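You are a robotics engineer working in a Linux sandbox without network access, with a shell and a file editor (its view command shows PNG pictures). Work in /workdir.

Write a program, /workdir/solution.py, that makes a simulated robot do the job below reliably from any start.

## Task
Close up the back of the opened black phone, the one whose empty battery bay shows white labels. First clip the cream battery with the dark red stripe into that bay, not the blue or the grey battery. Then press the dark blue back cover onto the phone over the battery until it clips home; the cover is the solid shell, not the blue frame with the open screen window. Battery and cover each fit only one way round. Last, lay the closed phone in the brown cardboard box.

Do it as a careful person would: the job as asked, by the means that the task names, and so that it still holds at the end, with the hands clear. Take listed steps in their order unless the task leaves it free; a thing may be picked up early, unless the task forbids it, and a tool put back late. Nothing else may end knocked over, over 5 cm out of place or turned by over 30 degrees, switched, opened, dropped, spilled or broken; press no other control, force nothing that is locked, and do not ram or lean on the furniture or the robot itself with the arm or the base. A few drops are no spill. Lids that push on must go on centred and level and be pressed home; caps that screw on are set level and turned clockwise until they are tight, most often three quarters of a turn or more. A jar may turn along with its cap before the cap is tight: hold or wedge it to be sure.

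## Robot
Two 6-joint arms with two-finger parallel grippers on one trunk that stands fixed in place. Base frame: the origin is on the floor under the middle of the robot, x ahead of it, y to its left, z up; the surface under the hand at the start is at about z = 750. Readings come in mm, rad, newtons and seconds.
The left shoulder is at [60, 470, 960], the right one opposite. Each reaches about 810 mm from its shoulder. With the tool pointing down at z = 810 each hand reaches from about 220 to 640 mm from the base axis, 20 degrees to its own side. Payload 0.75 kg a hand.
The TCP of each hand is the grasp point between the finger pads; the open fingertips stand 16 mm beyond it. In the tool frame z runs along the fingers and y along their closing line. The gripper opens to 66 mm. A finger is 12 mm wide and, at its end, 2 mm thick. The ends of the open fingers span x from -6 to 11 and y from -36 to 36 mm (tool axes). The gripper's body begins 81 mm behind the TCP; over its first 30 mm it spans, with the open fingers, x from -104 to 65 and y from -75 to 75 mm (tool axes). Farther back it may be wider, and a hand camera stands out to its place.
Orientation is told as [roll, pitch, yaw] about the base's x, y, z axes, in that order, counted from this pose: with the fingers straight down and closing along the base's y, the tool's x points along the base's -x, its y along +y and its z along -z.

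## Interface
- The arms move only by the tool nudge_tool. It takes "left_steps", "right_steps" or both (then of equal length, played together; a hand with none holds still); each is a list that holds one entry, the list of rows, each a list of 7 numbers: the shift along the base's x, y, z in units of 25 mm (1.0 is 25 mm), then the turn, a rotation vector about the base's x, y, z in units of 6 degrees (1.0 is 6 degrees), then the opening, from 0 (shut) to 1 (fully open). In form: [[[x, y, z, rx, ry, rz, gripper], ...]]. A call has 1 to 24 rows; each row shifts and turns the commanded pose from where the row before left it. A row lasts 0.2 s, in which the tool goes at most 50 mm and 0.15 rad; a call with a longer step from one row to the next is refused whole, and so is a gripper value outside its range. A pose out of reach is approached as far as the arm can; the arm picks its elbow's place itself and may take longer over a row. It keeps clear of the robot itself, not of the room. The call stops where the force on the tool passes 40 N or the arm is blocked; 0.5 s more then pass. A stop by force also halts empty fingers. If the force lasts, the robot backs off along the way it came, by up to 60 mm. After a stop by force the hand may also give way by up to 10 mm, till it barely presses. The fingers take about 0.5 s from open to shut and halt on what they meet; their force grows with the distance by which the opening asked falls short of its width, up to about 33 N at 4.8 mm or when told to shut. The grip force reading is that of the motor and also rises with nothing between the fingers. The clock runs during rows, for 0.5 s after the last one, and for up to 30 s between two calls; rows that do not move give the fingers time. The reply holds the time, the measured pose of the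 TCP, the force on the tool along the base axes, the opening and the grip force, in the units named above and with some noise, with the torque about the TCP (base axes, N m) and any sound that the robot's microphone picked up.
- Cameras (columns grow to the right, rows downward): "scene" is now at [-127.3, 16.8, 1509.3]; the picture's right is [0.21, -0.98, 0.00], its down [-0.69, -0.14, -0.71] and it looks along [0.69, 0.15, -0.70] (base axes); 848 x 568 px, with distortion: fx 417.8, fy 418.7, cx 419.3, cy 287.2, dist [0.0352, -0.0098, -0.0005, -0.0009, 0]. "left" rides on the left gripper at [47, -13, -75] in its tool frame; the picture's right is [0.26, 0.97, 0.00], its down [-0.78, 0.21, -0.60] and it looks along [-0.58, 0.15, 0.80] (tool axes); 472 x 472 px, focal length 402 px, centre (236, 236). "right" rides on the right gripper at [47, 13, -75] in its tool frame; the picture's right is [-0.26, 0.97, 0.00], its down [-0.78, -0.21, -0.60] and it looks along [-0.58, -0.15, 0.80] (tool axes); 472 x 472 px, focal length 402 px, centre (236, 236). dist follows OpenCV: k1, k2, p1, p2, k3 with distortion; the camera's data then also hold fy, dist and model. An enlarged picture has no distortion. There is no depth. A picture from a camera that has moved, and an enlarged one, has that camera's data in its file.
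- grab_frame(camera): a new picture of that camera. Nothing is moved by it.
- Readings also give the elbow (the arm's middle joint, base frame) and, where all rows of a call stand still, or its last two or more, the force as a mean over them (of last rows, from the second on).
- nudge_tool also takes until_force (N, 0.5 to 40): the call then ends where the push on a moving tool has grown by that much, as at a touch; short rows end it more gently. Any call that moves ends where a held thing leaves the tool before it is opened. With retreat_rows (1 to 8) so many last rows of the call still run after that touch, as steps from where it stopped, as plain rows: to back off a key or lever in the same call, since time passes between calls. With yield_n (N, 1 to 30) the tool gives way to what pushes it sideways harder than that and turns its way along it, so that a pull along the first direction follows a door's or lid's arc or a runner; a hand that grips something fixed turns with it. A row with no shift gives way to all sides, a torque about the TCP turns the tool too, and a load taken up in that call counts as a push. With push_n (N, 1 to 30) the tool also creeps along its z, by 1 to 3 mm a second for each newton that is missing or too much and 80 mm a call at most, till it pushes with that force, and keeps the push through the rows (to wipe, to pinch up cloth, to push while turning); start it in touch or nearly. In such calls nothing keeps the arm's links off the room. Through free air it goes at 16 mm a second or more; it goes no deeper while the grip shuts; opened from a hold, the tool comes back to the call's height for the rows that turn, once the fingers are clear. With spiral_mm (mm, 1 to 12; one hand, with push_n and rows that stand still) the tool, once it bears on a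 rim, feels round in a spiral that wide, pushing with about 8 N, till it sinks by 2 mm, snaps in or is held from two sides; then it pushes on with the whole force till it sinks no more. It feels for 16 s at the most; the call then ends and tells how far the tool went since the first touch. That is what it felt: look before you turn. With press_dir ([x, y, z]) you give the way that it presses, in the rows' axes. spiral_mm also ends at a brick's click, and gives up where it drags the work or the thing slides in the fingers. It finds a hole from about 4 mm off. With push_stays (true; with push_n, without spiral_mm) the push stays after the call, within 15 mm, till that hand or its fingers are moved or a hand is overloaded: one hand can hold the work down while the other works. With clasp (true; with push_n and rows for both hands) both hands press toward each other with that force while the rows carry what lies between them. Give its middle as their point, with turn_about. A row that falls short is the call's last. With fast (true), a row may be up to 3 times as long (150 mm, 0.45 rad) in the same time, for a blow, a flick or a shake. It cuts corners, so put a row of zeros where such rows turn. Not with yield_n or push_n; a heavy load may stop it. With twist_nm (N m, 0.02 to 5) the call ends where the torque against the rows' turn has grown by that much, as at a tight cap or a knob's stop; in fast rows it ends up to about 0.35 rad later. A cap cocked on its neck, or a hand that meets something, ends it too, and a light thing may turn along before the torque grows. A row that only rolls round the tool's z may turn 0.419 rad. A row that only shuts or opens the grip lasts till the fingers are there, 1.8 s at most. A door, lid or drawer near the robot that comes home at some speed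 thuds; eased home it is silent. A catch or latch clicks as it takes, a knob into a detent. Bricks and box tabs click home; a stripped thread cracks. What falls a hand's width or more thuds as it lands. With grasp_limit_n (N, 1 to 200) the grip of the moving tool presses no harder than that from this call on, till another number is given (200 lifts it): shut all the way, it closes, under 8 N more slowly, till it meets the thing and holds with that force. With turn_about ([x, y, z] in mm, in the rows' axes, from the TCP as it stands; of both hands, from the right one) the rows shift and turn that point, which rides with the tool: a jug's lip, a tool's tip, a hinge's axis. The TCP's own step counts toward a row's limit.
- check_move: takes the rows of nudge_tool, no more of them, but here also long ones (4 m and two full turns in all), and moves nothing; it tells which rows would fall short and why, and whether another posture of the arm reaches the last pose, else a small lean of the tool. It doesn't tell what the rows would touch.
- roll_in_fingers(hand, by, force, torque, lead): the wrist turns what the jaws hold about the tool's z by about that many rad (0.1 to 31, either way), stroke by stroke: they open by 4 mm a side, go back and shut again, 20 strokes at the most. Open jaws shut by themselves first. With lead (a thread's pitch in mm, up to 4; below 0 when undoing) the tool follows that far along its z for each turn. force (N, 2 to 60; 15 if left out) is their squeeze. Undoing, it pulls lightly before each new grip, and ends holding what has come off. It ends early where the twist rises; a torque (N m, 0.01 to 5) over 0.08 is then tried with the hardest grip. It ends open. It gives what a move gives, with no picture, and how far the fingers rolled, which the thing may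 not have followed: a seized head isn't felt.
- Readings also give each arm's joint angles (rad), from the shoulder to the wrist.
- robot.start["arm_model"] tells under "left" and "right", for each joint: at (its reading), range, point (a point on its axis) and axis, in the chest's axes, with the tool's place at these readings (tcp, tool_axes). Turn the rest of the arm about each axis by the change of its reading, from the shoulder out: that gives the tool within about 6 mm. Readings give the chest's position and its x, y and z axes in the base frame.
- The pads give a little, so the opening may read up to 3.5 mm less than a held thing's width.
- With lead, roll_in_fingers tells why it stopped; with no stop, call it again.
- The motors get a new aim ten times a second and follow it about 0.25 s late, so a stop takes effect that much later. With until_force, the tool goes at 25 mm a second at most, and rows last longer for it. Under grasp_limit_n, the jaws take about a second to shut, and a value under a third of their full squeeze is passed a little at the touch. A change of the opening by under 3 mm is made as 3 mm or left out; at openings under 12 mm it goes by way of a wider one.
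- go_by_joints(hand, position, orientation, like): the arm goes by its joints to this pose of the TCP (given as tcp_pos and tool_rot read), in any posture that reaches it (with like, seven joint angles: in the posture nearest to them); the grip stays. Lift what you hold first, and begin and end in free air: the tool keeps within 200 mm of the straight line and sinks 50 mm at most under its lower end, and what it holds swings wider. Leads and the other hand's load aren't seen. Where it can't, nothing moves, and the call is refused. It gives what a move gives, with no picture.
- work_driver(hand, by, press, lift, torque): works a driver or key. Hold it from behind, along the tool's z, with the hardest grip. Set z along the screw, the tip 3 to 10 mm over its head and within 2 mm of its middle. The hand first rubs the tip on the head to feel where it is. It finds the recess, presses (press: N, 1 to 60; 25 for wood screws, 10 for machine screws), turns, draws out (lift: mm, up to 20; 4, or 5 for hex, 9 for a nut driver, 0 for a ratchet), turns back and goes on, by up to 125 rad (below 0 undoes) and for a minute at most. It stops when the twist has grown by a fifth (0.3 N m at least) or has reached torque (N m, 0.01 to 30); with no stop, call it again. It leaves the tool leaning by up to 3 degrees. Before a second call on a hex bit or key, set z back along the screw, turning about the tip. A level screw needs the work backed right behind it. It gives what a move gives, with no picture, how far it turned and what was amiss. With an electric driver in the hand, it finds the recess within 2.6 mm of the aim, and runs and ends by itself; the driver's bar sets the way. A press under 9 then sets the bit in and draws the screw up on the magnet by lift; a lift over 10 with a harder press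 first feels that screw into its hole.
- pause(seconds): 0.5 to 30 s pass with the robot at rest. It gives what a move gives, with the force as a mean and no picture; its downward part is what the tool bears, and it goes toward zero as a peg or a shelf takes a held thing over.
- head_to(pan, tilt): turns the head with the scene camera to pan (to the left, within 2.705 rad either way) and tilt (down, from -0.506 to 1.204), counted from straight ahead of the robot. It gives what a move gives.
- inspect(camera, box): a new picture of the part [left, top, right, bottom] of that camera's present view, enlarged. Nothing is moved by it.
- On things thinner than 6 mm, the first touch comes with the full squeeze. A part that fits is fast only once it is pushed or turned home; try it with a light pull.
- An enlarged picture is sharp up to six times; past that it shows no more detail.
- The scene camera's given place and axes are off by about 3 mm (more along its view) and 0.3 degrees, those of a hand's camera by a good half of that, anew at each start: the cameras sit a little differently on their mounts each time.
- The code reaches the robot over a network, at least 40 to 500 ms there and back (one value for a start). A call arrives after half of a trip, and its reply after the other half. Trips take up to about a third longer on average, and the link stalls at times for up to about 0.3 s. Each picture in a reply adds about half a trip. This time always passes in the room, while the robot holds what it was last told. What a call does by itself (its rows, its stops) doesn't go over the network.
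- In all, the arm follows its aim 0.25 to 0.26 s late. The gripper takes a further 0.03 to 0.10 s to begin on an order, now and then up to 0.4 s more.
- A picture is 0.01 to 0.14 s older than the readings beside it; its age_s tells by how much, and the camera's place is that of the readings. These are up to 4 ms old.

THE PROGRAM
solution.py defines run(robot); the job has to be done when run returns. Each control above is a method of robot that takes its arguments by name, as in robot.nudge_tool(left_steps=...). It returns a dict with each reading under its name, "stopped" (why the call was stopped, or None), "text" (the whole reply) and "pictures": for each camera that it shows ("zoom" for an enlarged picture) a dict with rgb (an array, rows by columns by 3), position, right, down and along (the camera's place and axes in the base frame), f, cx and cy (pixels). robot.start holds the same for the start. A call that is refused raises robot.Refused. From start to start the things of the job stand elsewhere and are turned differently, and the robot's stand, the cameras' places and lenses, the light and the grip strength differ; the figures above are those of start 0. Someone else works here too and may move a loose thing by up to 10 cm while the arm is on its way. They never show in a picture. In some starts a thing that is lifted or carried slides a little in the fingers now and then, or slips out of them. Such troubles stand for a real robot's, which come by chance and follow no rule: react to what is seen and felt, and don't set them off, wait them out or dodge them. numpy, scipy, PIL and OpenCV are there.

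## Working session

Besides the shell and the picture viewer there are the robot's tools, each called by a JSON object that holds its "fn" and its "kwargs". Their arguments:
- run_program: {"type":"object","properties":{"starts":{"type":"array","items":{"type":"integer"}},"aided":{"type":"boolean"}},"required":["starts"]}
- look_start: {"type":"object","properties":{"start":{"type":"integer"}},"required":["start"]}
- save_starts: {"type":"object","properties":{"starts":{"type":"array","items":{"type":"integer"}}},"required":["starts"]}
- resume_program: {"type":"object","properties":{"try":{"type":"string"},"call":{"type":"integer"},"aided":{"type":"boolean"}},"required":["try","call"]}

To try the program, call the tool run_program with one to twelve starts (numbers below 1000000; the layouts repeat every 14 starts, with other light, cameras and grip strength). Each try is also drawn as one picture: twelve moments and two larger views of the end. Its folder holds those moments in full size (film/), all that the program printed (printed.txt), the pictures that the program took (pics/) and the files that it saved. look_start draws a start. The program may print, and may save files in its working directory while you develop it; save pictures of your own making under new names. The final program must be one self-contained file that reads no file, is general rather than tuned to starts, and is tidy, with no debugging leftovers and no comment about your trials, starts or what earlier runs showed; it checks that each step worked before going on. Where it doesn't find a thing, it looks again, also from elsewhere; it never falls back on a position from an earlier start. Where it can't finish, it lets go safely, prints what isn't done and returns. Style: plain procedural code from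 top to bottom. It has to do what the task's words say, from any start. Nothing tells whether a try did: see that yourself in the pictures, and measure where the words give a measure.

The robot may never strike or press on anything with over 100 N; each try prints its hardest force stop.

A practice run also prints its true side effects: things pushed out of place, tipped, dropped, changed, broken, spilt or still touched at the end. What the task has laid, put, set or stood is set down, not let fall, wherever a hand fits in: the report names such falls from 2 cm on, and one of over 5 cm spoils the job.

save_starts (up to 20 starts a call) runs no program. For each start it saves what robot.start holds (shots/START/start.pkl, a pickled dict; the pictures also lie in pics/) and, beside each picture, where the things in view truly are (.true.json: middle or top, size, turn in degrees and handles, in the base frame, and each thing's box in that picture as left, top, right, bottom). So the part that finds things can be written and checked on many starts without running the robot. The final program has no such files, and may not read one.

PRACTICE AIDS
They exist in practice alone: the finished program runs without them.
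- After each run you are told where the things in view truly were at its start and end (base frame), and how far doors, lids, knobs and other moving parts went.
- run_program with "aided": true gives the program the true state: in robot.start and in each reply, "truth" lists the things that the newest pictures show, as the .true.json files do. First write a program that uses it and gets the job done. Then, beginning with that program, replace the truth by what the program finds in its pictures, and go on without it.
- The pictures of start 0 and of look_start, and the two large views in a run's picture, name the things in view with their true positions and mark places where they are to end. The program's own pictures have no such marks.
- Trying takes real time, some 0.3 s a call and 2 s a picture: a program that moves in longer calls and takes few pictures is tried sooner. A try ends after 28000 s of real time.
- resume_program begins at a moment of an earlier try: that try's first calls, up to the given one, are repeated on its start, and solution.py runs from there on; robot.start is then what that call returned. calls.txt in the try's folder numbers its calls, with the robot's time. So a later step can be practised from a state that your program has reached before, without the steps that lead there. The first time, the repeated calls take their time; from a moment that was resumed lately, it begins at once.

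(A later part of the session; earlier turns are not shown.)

```bash
cd /workdir; cat > solution.py <<'EOF'
import numpy as np, cv2, pickle
from scipy.spatial.transform import Rotation as Rot
D=np.diag([-1.,1,-1])
def pose(r,h): return np.array(r[h+'_tcp_pos']), Rot.from_euler('xyz',r[h+'_tool_rot']).as_matrix()@D
def proj(c,P):
    d=np.array(P)-c['position']; z=d@c['along']
    return np.array([c['cx']+c['f']*(d@c['right'])/z, c['cy']+c['f']*(d@c['down'])/z])
def run(robot):
    S={'r':robot.start}
    T={t['name']:t for t in robot.start['truth'] if 'centre' in t} if isinstance(robot.start['truth'],list) else None
    if T is None: print(robot.start['truth']); return
    def move(h,p,R,g=1.0):
        p0,R0=pose(S['r'],h)
        d=np.array(p)-p0; w=Rot.from_matrix(R@R0.T).as_rotvec()
        n=int(max(1,np.ceil(np.linalg.norm(d)/25),np.ceil(np.linalg.norm(w)/0.12)))
        row=list(d/n/25)+list(np.degrees(w)/n/6)+[g]
        S['r']=robot.nudge_tool(**{h+'_steps':[[row]*n]})
        print('move',h,np.round(p,1),'->',S['r'][h+'_tcp_pos'],S['r'][h+'_tool_rot'],S['r'][h+'_contact_force'],S['r']['time'],list(S['r']['pictures']))
    r=robot.head_to(pan=0.0,tilt=1.0); print(r['text']); print(r.keys())
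    c=robot.grab_frame(camera='scene'); print(c['text']); c=c['pictures']['scene']
    for n in ['opened keypad phone','cream phone battery','phone back cover']:
        u=proj(c,T[n]['centre'])
        z=robot.inspect(camera='scene',box=[int(u[0]-45),int(u[1]-45),int(u[0]+45),int(u[1]+45)])
        print(z['text'],{k:(v if k!='rgb' else v.shape) for k,v in z['pictures']['zoom'].items()})
    def Rz(y,p=0): return Rot.from_euler('z',y,degrees=True).as_matrix()@Rot.from_euler('y',p,degrees=True).as_matrix()@D
    b=np.array(T['cream phone battery']['centre']); cv=np.array(T['phone back cover']['centre']); ph=np.array(T['opened keypad phone']['centre'])
    move('right',b+[-20,0,60],Rz(0)); print(S['r']['text'])
    robot.grab_frame(camera='right')
    move('right',b+[-20,0,60],Rz(0))
    move('right',b+[-20,0,60],Rz(0))
    z=robot.inspect(camera='right',box=[0,0,472,472]);print(z['text'],{k:(v if k!='rgb' else v.shape) for k,v in z['pictures']['zoom'].items()})
    z=robot.inspect(camera='right',box=[118,0,354,236]);print(z['text'],{k:(v if k!='rgb' else v.shape) for k,v in z['pictures']['zoom'].items()})
    move('left',cv+[-30,0,80],Rz(0))
    z=robot.inspect(camera='left',box=[0,0,472,472])
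    move('left',cv+[0,50,200],Rz(0))
    move('right',ph+[0,0,100],Rz(60,25))
    z=robot.inspect(camera='right',box=[0,0,472,472])
    move('right',ph+[0,0,50],Rz(60,25))
    z=robot.inspect(camera='right',box=[0,0,472,472])
    move('right',ph+[0,0,50],Rz(60,0),0)
    z=robot.inspect(camera='right',box=[0,0,472,472])
EOF
```

```text
(no output)
```

{"fn": "run_program", "kwargs": {"starts": [0], "aided": true}}

```text
start 0: the program ran to its end; ended at 15 s after 20 calls; force stops 0; side effects: none; picture: runs/002_start0/film.png
truly, at the start (base frame, mm): opened keypad phone middle [353.0, 26.0, 756.0], turned 151.0 degrees; box for repaired phones top [549.0, 42.0, 752.0], turned -176.0 degrees; phone back cover middle [350.0, 150.0, 781.0], turned 90.0 degrees; cream phone battery middle [350.0, -100.0, 788.0], turned 90.0 degrees; solder wire spool middle [366.0, 150.0, 763.0], turned 90.0 degrees; hot air heat knob middle [419.0, -252.0, 808.0], turned to -0.0 degrees (shut -120.0, open 120.0); small transformer middle [354.0, -101.0, 767.0], turned 90.0 degrees; hot air station plug middle [460.0, 350.0, 783.0], turned 90.0 degrees; hot air switch middle [424.0, -295.0, 807.0], turned to 12.0 degrees (shut 12.0, open -12.0); hot air station flex middle [463.0, 118.0, 757.0]; grey phone battery middle [495.0, 200.0, 753.0], turned 172.0 degrees; hot air station middle [495.0, -266.0, 817.0], turned -90.0 degrees; blue phone battery middle [555.0, 175.0, 753.0], turned -160.0 degrees; hot air handpiece middle [534.0, -188.0, 795.0], turned -180.0 degrees; charging hub plug middle [460.0, 447.0, 783.0], turned 90.0 degrees; box for repaired phones middle [549.0, 42.0, 780.0], turned -176.0 degrees
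truly, at the end (base frame, mm): opened keypad phone middle [353.0, 26.0, 756.0], turned 151.0 degrees; cream phone battery middle [350.0, -100.0, 788.0], turned 90.0 degrees; small transformer middle [354.0, -101.0, 767.0], turned 90.0 degrees; phone back cover middle [350.0, 150.0, 781.0], turned 90.0 degrees; solder wire spool middle [366.0, 150.0, 763.0], turned 90.0 degrees; hot air station flex middle [463.0, 118.0, 757.0]; box for repaired phones middle [549.0, 42.0, 780.0], turned -176.0 degrees; grey phone battery middle [495.0, 200.0, 753.0], turned 172.0 degrees; hot air station plug middle [460.0, 350.0, 783.0], turned 90.0 degrees; blue phone battery middle [555.0, 175.0, 753.0], turned -160.0 degrees; hot air heat knob middle [419.0, -252.0, 808.0], turned to -0.0 degrees (shut -120.0, open 120.0); hot air cradle middle [543.0, -188.0, 780.0], turned 90.0 degrees; hot air handpiece middle [534.0, -188.0, 795.0], turned -180.0 degrees; hot air station middle [495.0, -266.0, 817.0], turned -90.0 degrees; charging hub plug middle [460.0, 447.0, 783.0], turned 90.0 degrees; green flux lid middle [280.0, 480.0, 771.0], turned 90.0 degrees
truly, parts that move: hot air heat knob turns from -120 (shut) to 120 (open) degrees: -0 at the start, -0 to -0 on the way, -0 at the end; hot air switch turns from 12 (shut) to -12 (open) degrees: 12 at the start, 12 to 12 on the way, 12 at the end
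cx and cy of its own {'position': array([-1.3750e+02,  1.0000e-01,  1.4926e+03]), 'right': array([ 6.e-04, -1.e+00,  0.e+00]), 'down': array([-8.423e-01, -5.000e-04, -5.390e-01]), 'along': array([ 5.390e-01,  3.000e-04, -8.423e-01]), 'f': 2664.3, 'cx': 889.8, 'cy': 369.5, 'age_s': 0.032, 'rgb': (572, 848, 3)}
move right [ 330. -100.  848.] -> [332.3, -100.9, 853.7] [0.009, -0.007, 0.002] [3.2, 2.4, 5.7] 4.2 []
time: 4.2
left_tcp_pos: [363.5, 207.1, 1004.5]
left_tool_rot: [0.008, 0.009, -0.002]
left_contact_force: [-1.8, 0.8, -0.7]
left_torque: [0.03, -0.13, -0.01]
left_opening: 66.1
left_grip_force: 0.0
left_joint angles: [0.714, 0.161, 0.0, 1.553, 0.0, 1.44, 0.712]
left_elbow: [141.0, 400.0, 1247.1]
right_tcp_pos: [332.3, -100.9, 853.7]
right_tool_rot: [0.009, -0.007, 0.002]
right_contact_force: [3.2, 2.4, 5.7]
right_torque: [-0.28, 0.23, 0.01]
right_opening: 66.1
right_grip_force: 0.1
right_joint angles: [0.935, 0.487, 0.0, 1.583, 0.0, 1.059, 0.934]
right_elbow: [175.0, -315.0, 1197.0]
right joints allow a turn about the tool's z of: [2.094, -4.014]
chest position: [-0.0, 0.1, 959.9]
chest axes: [[1.0, 0.0, 0.0], [0.0, 1.0, 0.0], [0.0, 0.0, 1.0]]
head pan, tilt: [0.0, 1.002]
move right [ 330. -100.  848.] -> [330.1, -100.5, 848.8] [0.007, -0.007, 0.0] [1.8, 1.2, 5.7] 5.0 []
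move right [ 330. -100.  848.] -> [328.0, -102.8, 843.7] [-0.014, 0.009, 0.0] [-9.7, -13.9, 0.6] 5.8 []
1.00 times; it has an f, cx and cy of its own {'position': array([281.9, -89.7, 919.3]), 'right': array([ 0.2574,  0.9662, -0.0144]), 'down': array([ 0.7807, -0.1992,  0.5923]), 'along': array([ 0.5694, -0.1637, -0.8056]), 'f': 401.8, 'cx': 236.0, 'cy': 236.0, 'age_s': 0.023, 'rgb': (472, 472, 3)}
2.00 times; it has an f, cx and cy of its own {'position': array([281.8, -89.6, 919.3]), 'right': array([ 0.2576,  0.9662, -0.0143]), 'down': array([ 0.7806, -0.1994,  0.5923]), 'along': array([ 0.5694, -0.1638, -0.8056]), 'f': 803.5, 'cx': 236.0, 'cy': 472.0, 'age_s': 0.023, 'rgb': (472, 472, 3)}
move left [320. 150. 861.] -> [319.6, 151.0, 867.4] [-0.007, -0.009, 0.003] [3.6, -2.7, 5.5] 8.0 []
move left [350. 200. 981.] -> [348.7, 200.0, 961.9] [0.028, 0.028, 0.0] [-0.2, -0.1, -8.4] 9.9 []
move right [353.  26. 856.] -> [346.1, -11.7, 854.2] [-0.044, 0.302, 0.709] [-0.1, -2.4, 3.1] 12.1 []
move right [353.  26. 806.] -> [343.0, -14.3, 840.3] [-0.049, 0.33, 0.719] [5.0, 8.2, -0.1] 13.1 []
move right [353.  26. 806.] -> [351.9, 21.1, 790.4] [0.008, 0.031, 1.044] [18.9, 29.8, -5.2] 14.6 []
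```

```bash
cd /workdir/runs/002_start0; ls . pics film; cat calls.txt; head -c 3500 printed.txt
```

```text
.:
calls.txt
film
film.png
pics
printed.txt
solution.py

film:
00_0s.png
01_0s.png
02_1s.png
03_1s.png
04_1s.png
05_8s.png
06_8s.png
07_13s.png
08_13s.png
09_13s.png
10_15s.png
11_15s.png

pics:
000_left.json
000_left.png
000_right.json
000_right.png
000_scene.json
000_scene.png
002_scene.json
002_scene.png
003_zoom.json
003_zoom.png
004_zoom.json
004_zoom.png
005_zoom.json
005_zoom.png
007_right.json
007_right.png
010_zoom.json
010_zoom.png
011_zoom.json
011_zoom.png
014_zoom.json
014_zoom.png
017_zoom.json
017_zoom.png
020_zoom.json
020_zoom.png
022_zoom.json
022_zoom.png
1 1.3 s head_to
2 1.4 s grab_frame
3 1.6 s inspect
4 1.7 s inspect
5 1.8 s inspect
6 4.2 s nudge_tool
7 4.2 s grab_frame
8 5.0 s nudge_tool
9 5.8 s nudge_tool
10 5.9 s inspect
11 6.0 s inspect
12 8.0 s nudge_tool
13 8.1 s inspect
14 9.9 s nudge_tool
15 12.1 s nudge_tool
16 12.1 s inspect
17 13.1 s nudge_tool
18 13.1 s inspect
19 14.6 s nudge_tool
20 14.7 s inspect
time: 1.3
left_tcp_pos: [363.4, 207.1, 1004.4]
left_tool_rot: [0.008, 0.009, -0.002]
left_contact_force: [-2.8, 1.0, 0.1]
left_torque: [0.06, -0.1, 0.0]
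left_opening: 66.1
left_grip_force: 0.1
left_joint angles: [0.714, 0.161, 0.0, 1.553, 0.0, 1.44, 0.712]
left_elbow: [141.0, 400.0, 1247.1]
right_tcp_pos: [322.8, -146.4, 1021.4]
right_tool_rot: [-0.007, 0.003, 0.002]
right_contact_force: [4.2, 5.8, 3.8]
right_torque: [-0.31, 0.11, 0.03]
right_opening: 66.1
right_grip_force: 0.1
right_joint angles: [0.888, 0.204, 0.0, 1.435, 0.0, 1.51, 0.887]
right_elbow: [135.1, -376.8, 1242.1]
chest position: [-0.0, 0.1, 959.9]
chest axes: [[1.0, 0.0, 0.0], [0.0, 1.0, 0.0], [0.0, 0.0, 1.0]]
head pan, tilt: [0.0, 1.002]
dict_keys(['stopped', 'text', 'time', 'left_tcp_pos', 'left_tool_rot', 'left_contact_force', 'left_torque', 'left_opening', 'left_grip_force', 'left_joint angles', 'left_elbow', 'right_tcp_pos', 'right_tool_rot', 'right_contact_force', 'right_torque', 'right_opening', 'right_grip_force', 'right_joint angles', 'right_elbow', 'chest position', 'chest axes', 'head pan, tilt', 'truth', 'pictures'])
taken
6.37 times; it has an f, cx and cy of its own {'position': array([-1.3750e+02,  1.0000e-01,  1.4926e+03]), 'right': array([ 6.e-04, -1.e+00,  0.e+00]), 'down': array([-8.423e-01, -5.000e-04, -5.390e-01]), 'along': array([ 5.390e-01,  3.000e-04, -8.423e-01]), 'f': 2661.9, 'cx': 502.0, 'cy': 337.8, 'age_s': 0.038, 'rgb': (572, 848, 3)}
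6.37 times; it has an f, cx and cy of its own {'position': array([-1.3750e+02,  1.0000e-01,  1.4926e+03]), 'right': array([ 6.e-04, -1.e+00,  0.e+00]), 'down': array([-8.423e-01, -5.000e-04, -5.390e-01]), 'along': array([ 5.390e-01,  3.000e-04, -8.423e-01]), 'f': 2661.9, 'cx': 114.2, 'cy': 382.5, 'age_s': 0.025, 'rgb': (572, 848, 3)}
6.38 times; it has an f, cx and cy of its own {'position': array([-1.3750e+02,  1.0000e-01,  1.4926e+03]), 'right': array([ 6.e-04, -1.e+00,  0.e+00]), 'down': array([-8.423e-01, -5.000e-04, -5.390e-01]), 'along': array([ 5.390e-01,  3.000e-04, -8.423e-01]), 'f': 2664.3, 'cx': 889.8, 'cy': 369.5, 'age_s': 0.032, 'rgb': (572, 848, 3)}
move right [ 330. -100.  848.] -> [332.3, -100.9, 853.7] [0.009, -0.007, 0.002] [3.2, 2.4, 5.7] 4.2 []
time: 4.2
left_tcp_pos: [363.5, 207.1, 1004.5]
left_tool_rot: [0.008, 0.009, -0.002]
left_contact_force: [-1.8, 0.8, -0.7]
left_torque: [0.03, -0.13, -0.01]
left_opening: 66.1
left_grip_force: 0.0
left_joint angles: [0.714, 0.161, 0.0, 1.553, 0.0, 1.44, 0.712]
left_elbow: [141.0, 400.0, 1247.1]
right_tcp_pos: [332.3, -100.9, 853.7]
right_tool_rot: [0.009, -0.007, 0.002]
right_contact_force: [3.2, 2.4, 5.7]
right_torque: [-0.28, 0.23, 0.01]
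right_opening: 66.1
right_grip_force: 0.1
right_joint angles: [0.935, 0.487, 0.0, 1.583, 0.0, 1.059, 0.934]
right_elbow: [175.0, -315.0, 1197.0]
right joints allow a turn about the tool's z of: [2.094, -4.014]
chest position: [-0.0, 0.1, 959.9]
chest axes: [[1.0, 0.0, 0.0], [0.0, 1.0, 0.0], [0.0, 0.0, 1.0]]
head pan, tilt: [0.0, 1.002]
move right [ 330. -100.  848.] -> [330.1, -100.5, 848.8] [0.007, -0.007, 0.0] [1.8, 1.2, 5.7] 5.0 []
move right [ 330. -100.  848.] -> [328.0, -102.8, 843.7] [-0.014, 0.009, 0.0] [-9.7, -13.9, 0.6] 5.8 []
1.00 times; it has an f, cx and cy of its own {'position': array([281.9, -89.7, 919.3]), 'right': array([ 0.2574,  0.9662, -0.0144]), 'down': array([ 0.7807, -0.1992,  0.5923]), 'along': array([ 0.5694, -0.1637, -0.8056]), 'f': 401.8, 'cx': 236.0, 'cy': 236.0, 'age_s': 0.023, 'rgb': (
```

View /workdir/runs/002_start0/film.png

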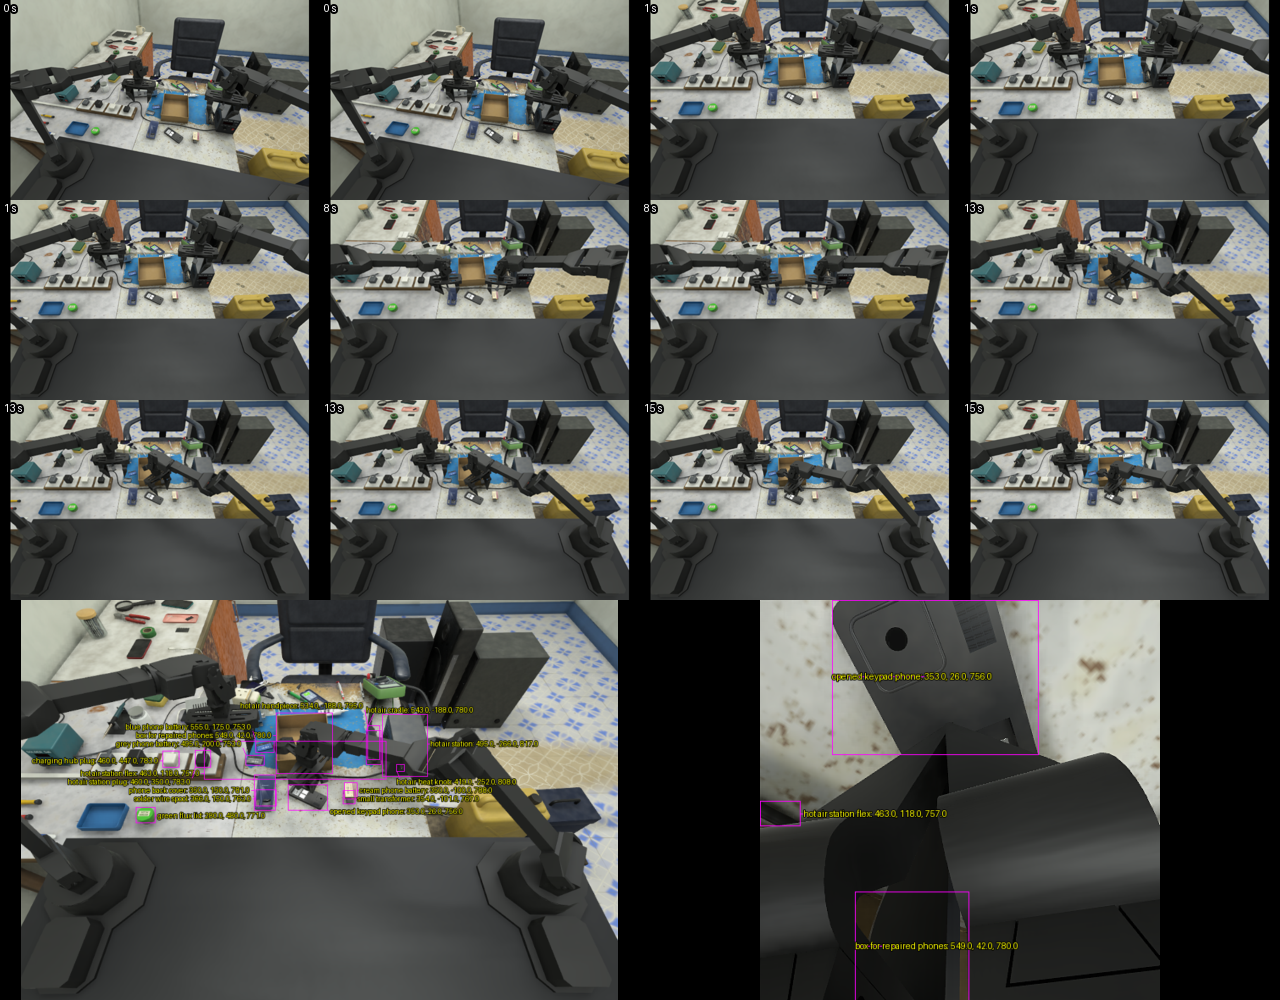

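```bash
cd /workdir; cat > mont.py <<'EOF'
import sys, cv2, numpy as np
def mont(files,out,cols=3,h=472,w=None,label=True):
    ims=[]
    for f in files:
        i=cv2.imread(f) if isinstance(f,str) else f
        s=h/i.shape[0]; i=cv2.resize(i,None,fx=s,fy=s,interpolation=cv2.INTER_AREA if s<1 else cv2.INTER_CUBIC)
        if isinstance(f,str) and label: cv2.putText(i,f.split('/')[-1][:-4],(4,14),0,0.5,(0,255,255),1)
        ims.append(i)
    W=w or max(i.shape[1] for i in ims)
    o=np.zeros((h*((len(ims)+cols-1)//cols),W*cols,3),np.uint8)
    for k,i in enumerate(ims):
        if i.shape[1]>W: a=(i.shape[1]-W)//2; i=i[:,a:a+W]
        o[k//cols*h:k//cols*h+i.shape[0],k%cols*W:k%cols*W+i.shape[1]]=i[:h]
    cv2.imwrite(out,o)
if __name__=='__main__':
    mont(sys.argv[4:],sys.argv[1],int(sys.argv[2]),int(sys.argv[3]))
EOF
python3 -c "
from mont import *
p='runs/002_start0/pics/'
mont([p+f for f in ['003_zoom.png','004_zoom.png','005_zoom.png','007_right.png','011_zoom.png','014_zoom.png','017_zoom.png','020_zoom.png','022_zoom.png']],'tmp/a.png',3,472,472)"
```

```text
(no output)
```

View /workdir/tmp/a.png

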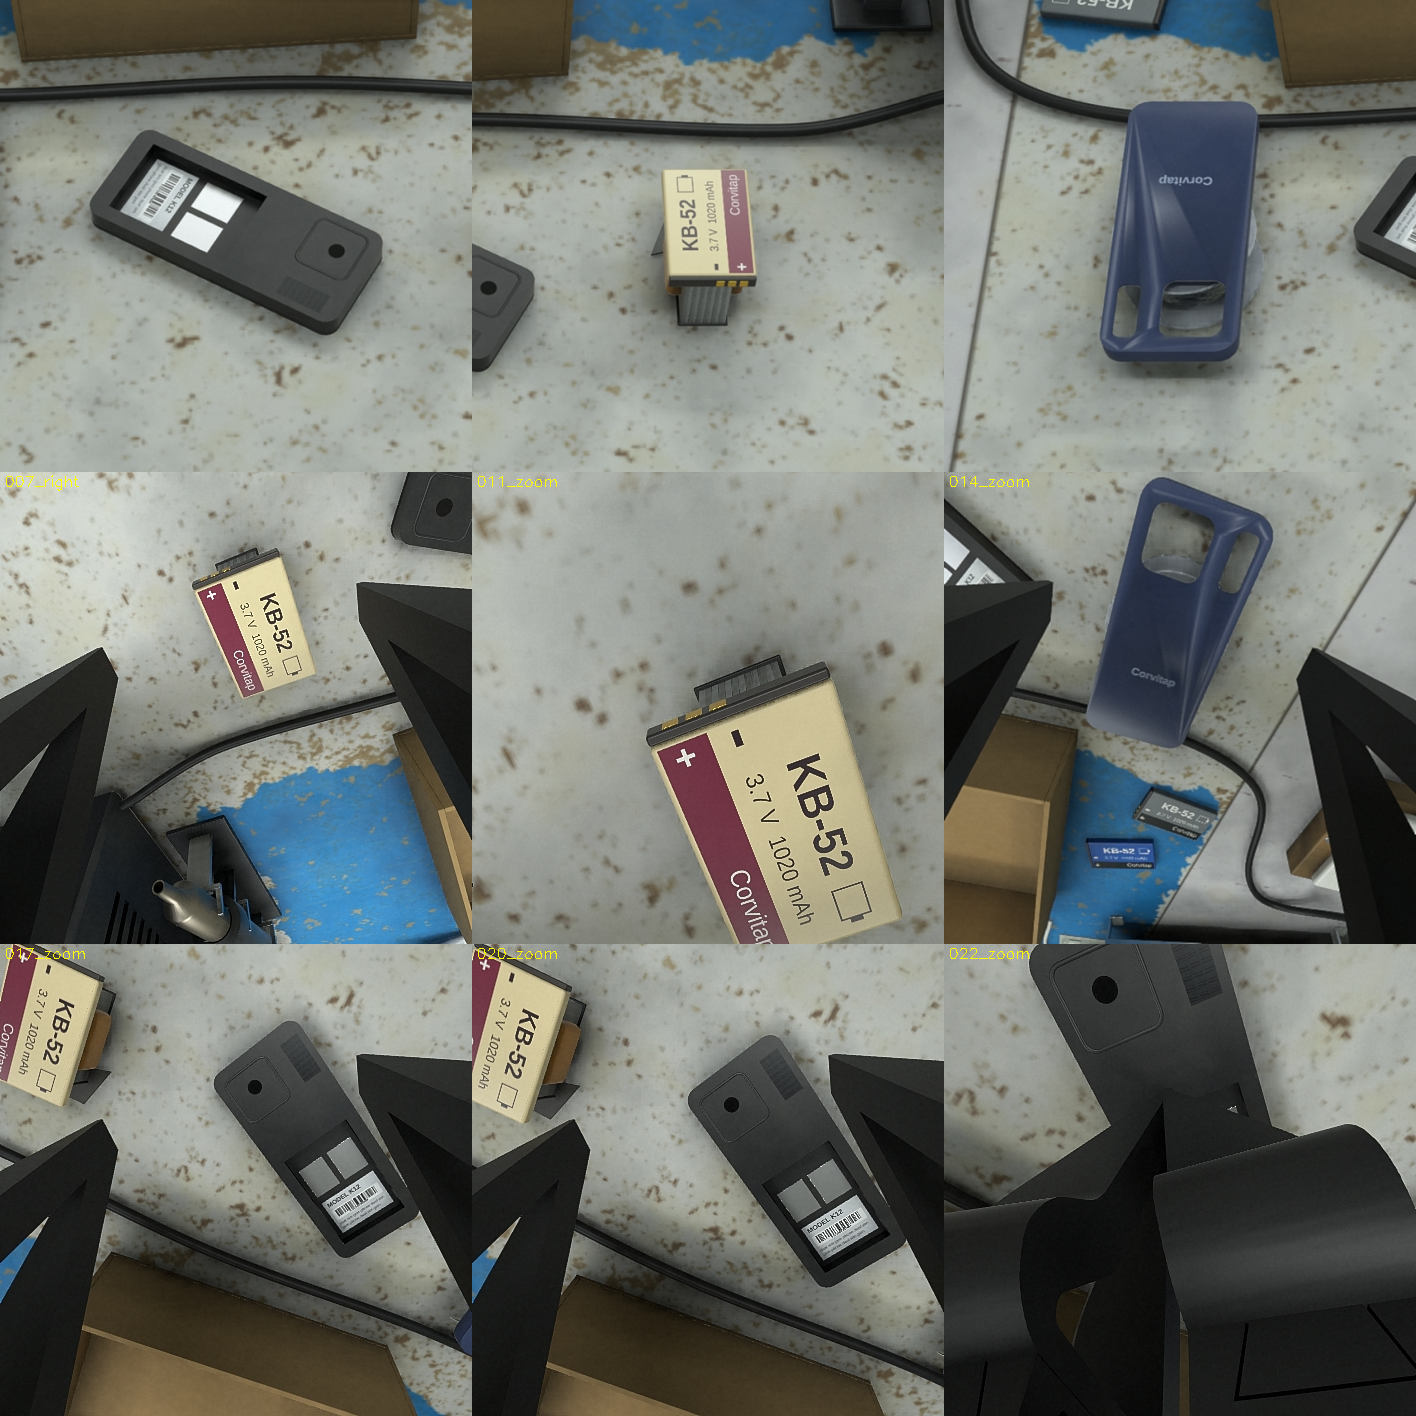

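```bash
cd /workdir; cat > solution.py <<'EOF'
import numpy as np, cv2, pickle
from scipy.spatial.transform import Rotation as Rot
D=np.diag([-1.,1,-1])
def pose(r,h): return np.array(r[h+'_tcp_pos']), Rot.from_euler('xyz',r[h+'_tool_rot']).as_matrix()@D
def Rz(y,p=0): return Rot.from_euler('z',y,degrees=True).as_matrix()@Rot.from_euler('y',p,degrees=True).as_matrix()@D
def run(robot):
    S={'r':robot.start}; C={h:pose(robot.start,h) for h in ('left','right')}; LOG=[]
    def move(h,p,R,g=1.0,tag='',hold=0,step=25):
        p0,R0=C[h]
        d=np.array(p)-p0; w=Rot.from_matrix(R@R0.T).as_rotvec()
        n=int(max(1,np.ceil(np.linalg.norm(d)/step),np.ceil(np.linalg.norm(w)/0.12)))
        row=list(d/n/25)+list(np.degrees(w)/n/6)+[g]
        r=S['r']=robot.nudge_tool(**{h+'_steps':[[row]*n+[[0]*6+[g]]*hold]})
        C[h]=(np.array(p,float),R)
        pm,Rm=pose(r,h)
        print(tag,h,np.round(p,1),'err',np.round(pm-p,1),np.round(np.degrees(Rot.from_matrix(Rm@R.T).as_rotvec()),2),'F',r[h+'_contact_force'],r[h+'_joint angles'],r['time'],r['stopped'],[l for l in r['text'].split('\n') if ':' not in l or len(l)>90])
        LOG.append((tag,h,C[h],{k:v for k,v in r.items() if k!='pictures'}))
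    h='right'
    move('left',[330,300,1000],Rz(0))
    P=np.array([320.,10,850])
    move(h,P,Rz(0),tag='go')
    for i in range(4): move(h,P,Rz(0),tag='still',hold=2)
    for ax in range(3):
        for s in [2]*6+[-2]*12+[2]*6:
            P=P.copy(); P[ax]+=s
            move(h,P,Rz(0),tag='ax%d'%ax)
    y=0
    for s in [.5]*6+[-.5]*12+[.5]*6:
        y+=s; move(h,P,Rz(y),tag='yaw')
    for s in [.5]*6+[-.5]*12+[.5]*6:
        y+=s; move(h,P,Rz(0,y),tag='pitch')
    pickle.dump((robot.start['arm_model'],LOG),open('log.pkl','wb'))
EOF
```

```text
(no output)
```

{"fn": "run_program", "kwargs": {"starts": [0]}}

```text
start 0: the program ran to its end; ended at 103 s after 126 calls; force stops 0; side effects: none; picture: runs/003_start0/film.png
truly, at the start (base frame, mm): opened keypad phone middle [353.0, 26.0, 756.0], turned 151.0 degrees; box for repaired phones top [549.0, 42.0, 752.0], turned -176.0 degrees; phone back cover middle [350.0, 150.0, 781.0], turned 90.0 degrees; cream phone battery middle [350.0, -100.0, 788.0], turned 90.0 degrees; solder wire spool middle [366.0, 150.0, 763.0], turned 90.0 degrees; hot air heat knob middle [419.0, -252.0, 808.0], turned to -0.0 degrees (shut -120.0, open 120.0); small transformer middle [354.0, -101.0, 767.0], turned 90.0 degrees; hot air station plug middle [460.0, 350.0, 783.0], turned 90.0 degrees; hot air switch middle [424.0, -295.0, 807.0], turned to 12.0 degrees (shut 12.0, open -12.0); hot air station flex middle [463.0, 118.0, 757.0]; grey phone battery middle [495.0, 200.0, 753.0], turned 172.0 degrees; hot air station middle [495.0, -266.0, 817.0], turned -90.0 degrees; blue phone battery middle [555.0, 175.0, 753.0], turned -160.0 degrees; hot air handpiece middle [534.0, -188.0,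 795.0], turned -180.0 degrees; charging hub plug middle [460.0, 447.0, 783.0], turned 90.0 degrees; box for repaired phones middle [549.0, 42.0, 780.0], turned -176.0 degrees
truly, at the end (base frame, mm): opened keypad phone middle [353.0, 26.0, 756.0], turned 151.0 degrees; box for repaired phones top [549.0, 42.0, 752.0], turned -176.0 degrees; cream phone battery middle [350.0, -100.0, 788.0], turned 90.0 degrees; small transformer middle [354.0, -101.0, 767.0], turned 90.0 degrees; phone back cover middle [350.0, 150.0, 781.0], turned 90.0 degrees; solder wire spool middle [366.0, 150.0, 763.0], turned 90.0 degrees; hot air station flex middle [463.0, 118.0, 757.0]; box for repaired phones middle [549.0, 42.0, 780.0], turned -176.0 degrees; hot air station plug middle [460.0, 350.0, 783.0], turned 90.0 degrees; hot air heat knob middle [419.0, -252.0, 808.0], turned to -0.0 degrees (shut -120.0, open 120.0); grey phone battery middle [495.0, 200.0, 753.0], turned 172.0 degrees; charging hub plug middle [460.0, 447.0, 783.0], turned 90.0 degrees; green flux lid middle [280.0, 480.0, 771.0], turned 90.0 degrees; hot air handpiece middle [534.0, -188.0, 795.0], turned -180.0 degrees; hot air cradle middle [543.0, -188.0, 780.0], turned 90.0 degrees; flux jar middle [280.0, 480.0, 762.0], turned 90.0 degrees
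truly, parts that move: hot air heat knob turns from -120 (shut) to 120 (open) degrees: -0 at the start, -0 to -0 on the way, -0 at the end; hot air switch turns from 12 (shut) to -12 (open) degrees: 12 at the start, 12 to 12 on the way, 12 at the end
, 0.801, 0.0, 1.03, 0.031, 1.326, 1.054] 89.9 None []
pitch right [320.  10. 850.] err [-0.2 -2.3 -1.1] [0.  0.1 0. ] F [6.2, 8.9, 3.4] [1.063, 0.801, 0.0, 1.031, 0.026, 1.323, 1.056] 90.7 None []
pitch right [320.  10. 850.] err [ 0.1 -2.1 -2.6] [-0.23 -0.08 -0.11] F [7.2, 10.0, 2.7] [1.068, 0.801, 0.0, 1.037, 0.012, 1.316, 1.065] 91.5 None []
pitch right [320.  10. 850.] err [ 0.  -2.5 -5.9] [-0.34  0.02 -0.11] F [8.7, 12.3, 1.1] [1.07, 0.801, 0.0, 1.047, 0.007, 1.302, 1.07] 92.2 None []
pitch right [320.  10. 850.] err [-1.2 -3.2 -7.8] [-0.57  0.23 -0.17] F [7.6, 14.2, 0.6] [1.075, 0.801, 0.0, 1.054, -0.002, 1.299, 1.077] 93.0 None []
pitch right [320.  10. 850.] err [-0.7 -2.9 -8.3] [-0.52  0.44 -0.12] F [9.1, 14.8, 1.2] [1.075, 0.801, 0.0, 1.058, -0.005, 1.292, 1.077] 93.9 None []
pitch right [320.  10. 850.] err [-0.6 -3.2 -8.8] [-0.8   0.31 -0.24] F [8.2, 14.3, 0.3] [1.079, 0.801, 0.0, 1.059, -0.017, 1.29, 1.086] 94.8 None []
pitch right [320.  10. 850.] err [ -0.7  -3.9 -13.7] [-0.86  0.3  -0.25] F [10.8, 18.9, -0.3] [1.082, 0.799, 0.0, 1.077, -0.026, 1.269, 1.091] 95.6 None []
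pitch right [320.  10. 850.] err [ -0.5  -4.  -13.7] [-1.09  0.4  -0.26] F [10.8, 19.2, -1.6] [1.084, 0.799, 0.0, 1.077, -0.035, 1.269, 1.098] 96.5 None []
pitch right [320.  10. 850.] err [ -1.2  -4.6 -14.6] [-1.2   0.9  -0.27] F [11.5, 19.5, -2.3] [1.084, 0.799, 0.0, 1.08, -0.035, 1.267, 1.098] 97.3 None []
pitch right [320.  10. 850.] err [ -1.9  -5.4 -16.2] [-1.72  0.6  -0.31] F [10.1, 14.5, -3.6] [1.091, 0.799, 0.0, 1.089, -0.052, 1.26, 1.11] 98.1 None []
pitch right [320.  10. 850.] err [ -2.6  -4.6 -17.3] [-1.37  0.21  0.17] F [7.3, 13.8, -5.1] [1.093, 0.799, 0.0, 1.093, -0.049, 1.255, 1.103] 98.9 None []
pitch right [320.  10. 850.] err [ -4.1  -4.7 -14.9] [-1.72  0.22  0.06] F [-5.0, -8.6, -4.3] [1.091, 0.798, 0.0, 1.084, -0.042, 1.271, 1.101] 99.7 None []
pitch right [320.  10. 850.] err [ -4.1  -4.6 -14.7] [-1.32  0.29  0.14] F [0.4, 3.7, -3.4] [1.087, 0.798, 0.0, 1.084, -0.03, 1.271, 1.093] 100.5 None []
pitch right [320.  10. 850.] err [ -4.2  -4.7 -13.5] [-1.32  0.19  0.27] F [-7.0, -9.6, -5.0] [1.086, 0.798, 0.0, 1.08, -0.023, 1.278, 1.087] 101.3 None []
pitch right [320.  10. 850.] err [ -4.1  -3.9 -11.6] [-1.09 -0.02 -0.01] F [-6.7, -11.3, -4.1] [1.084, 0.798, 0.0, 1.073, -0.016, 1.285, 1.087] 102.1 None []
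pitch right [320.  10. 850.] err [-4.4 -3.3 -9.6] [-0.69  0.23  0.12] F [-8.2, -13.7, -3.5] [1.08, 0.798, 0.0, 1.068, -0.003, 1.29, 1.079] 102.9 None []
```

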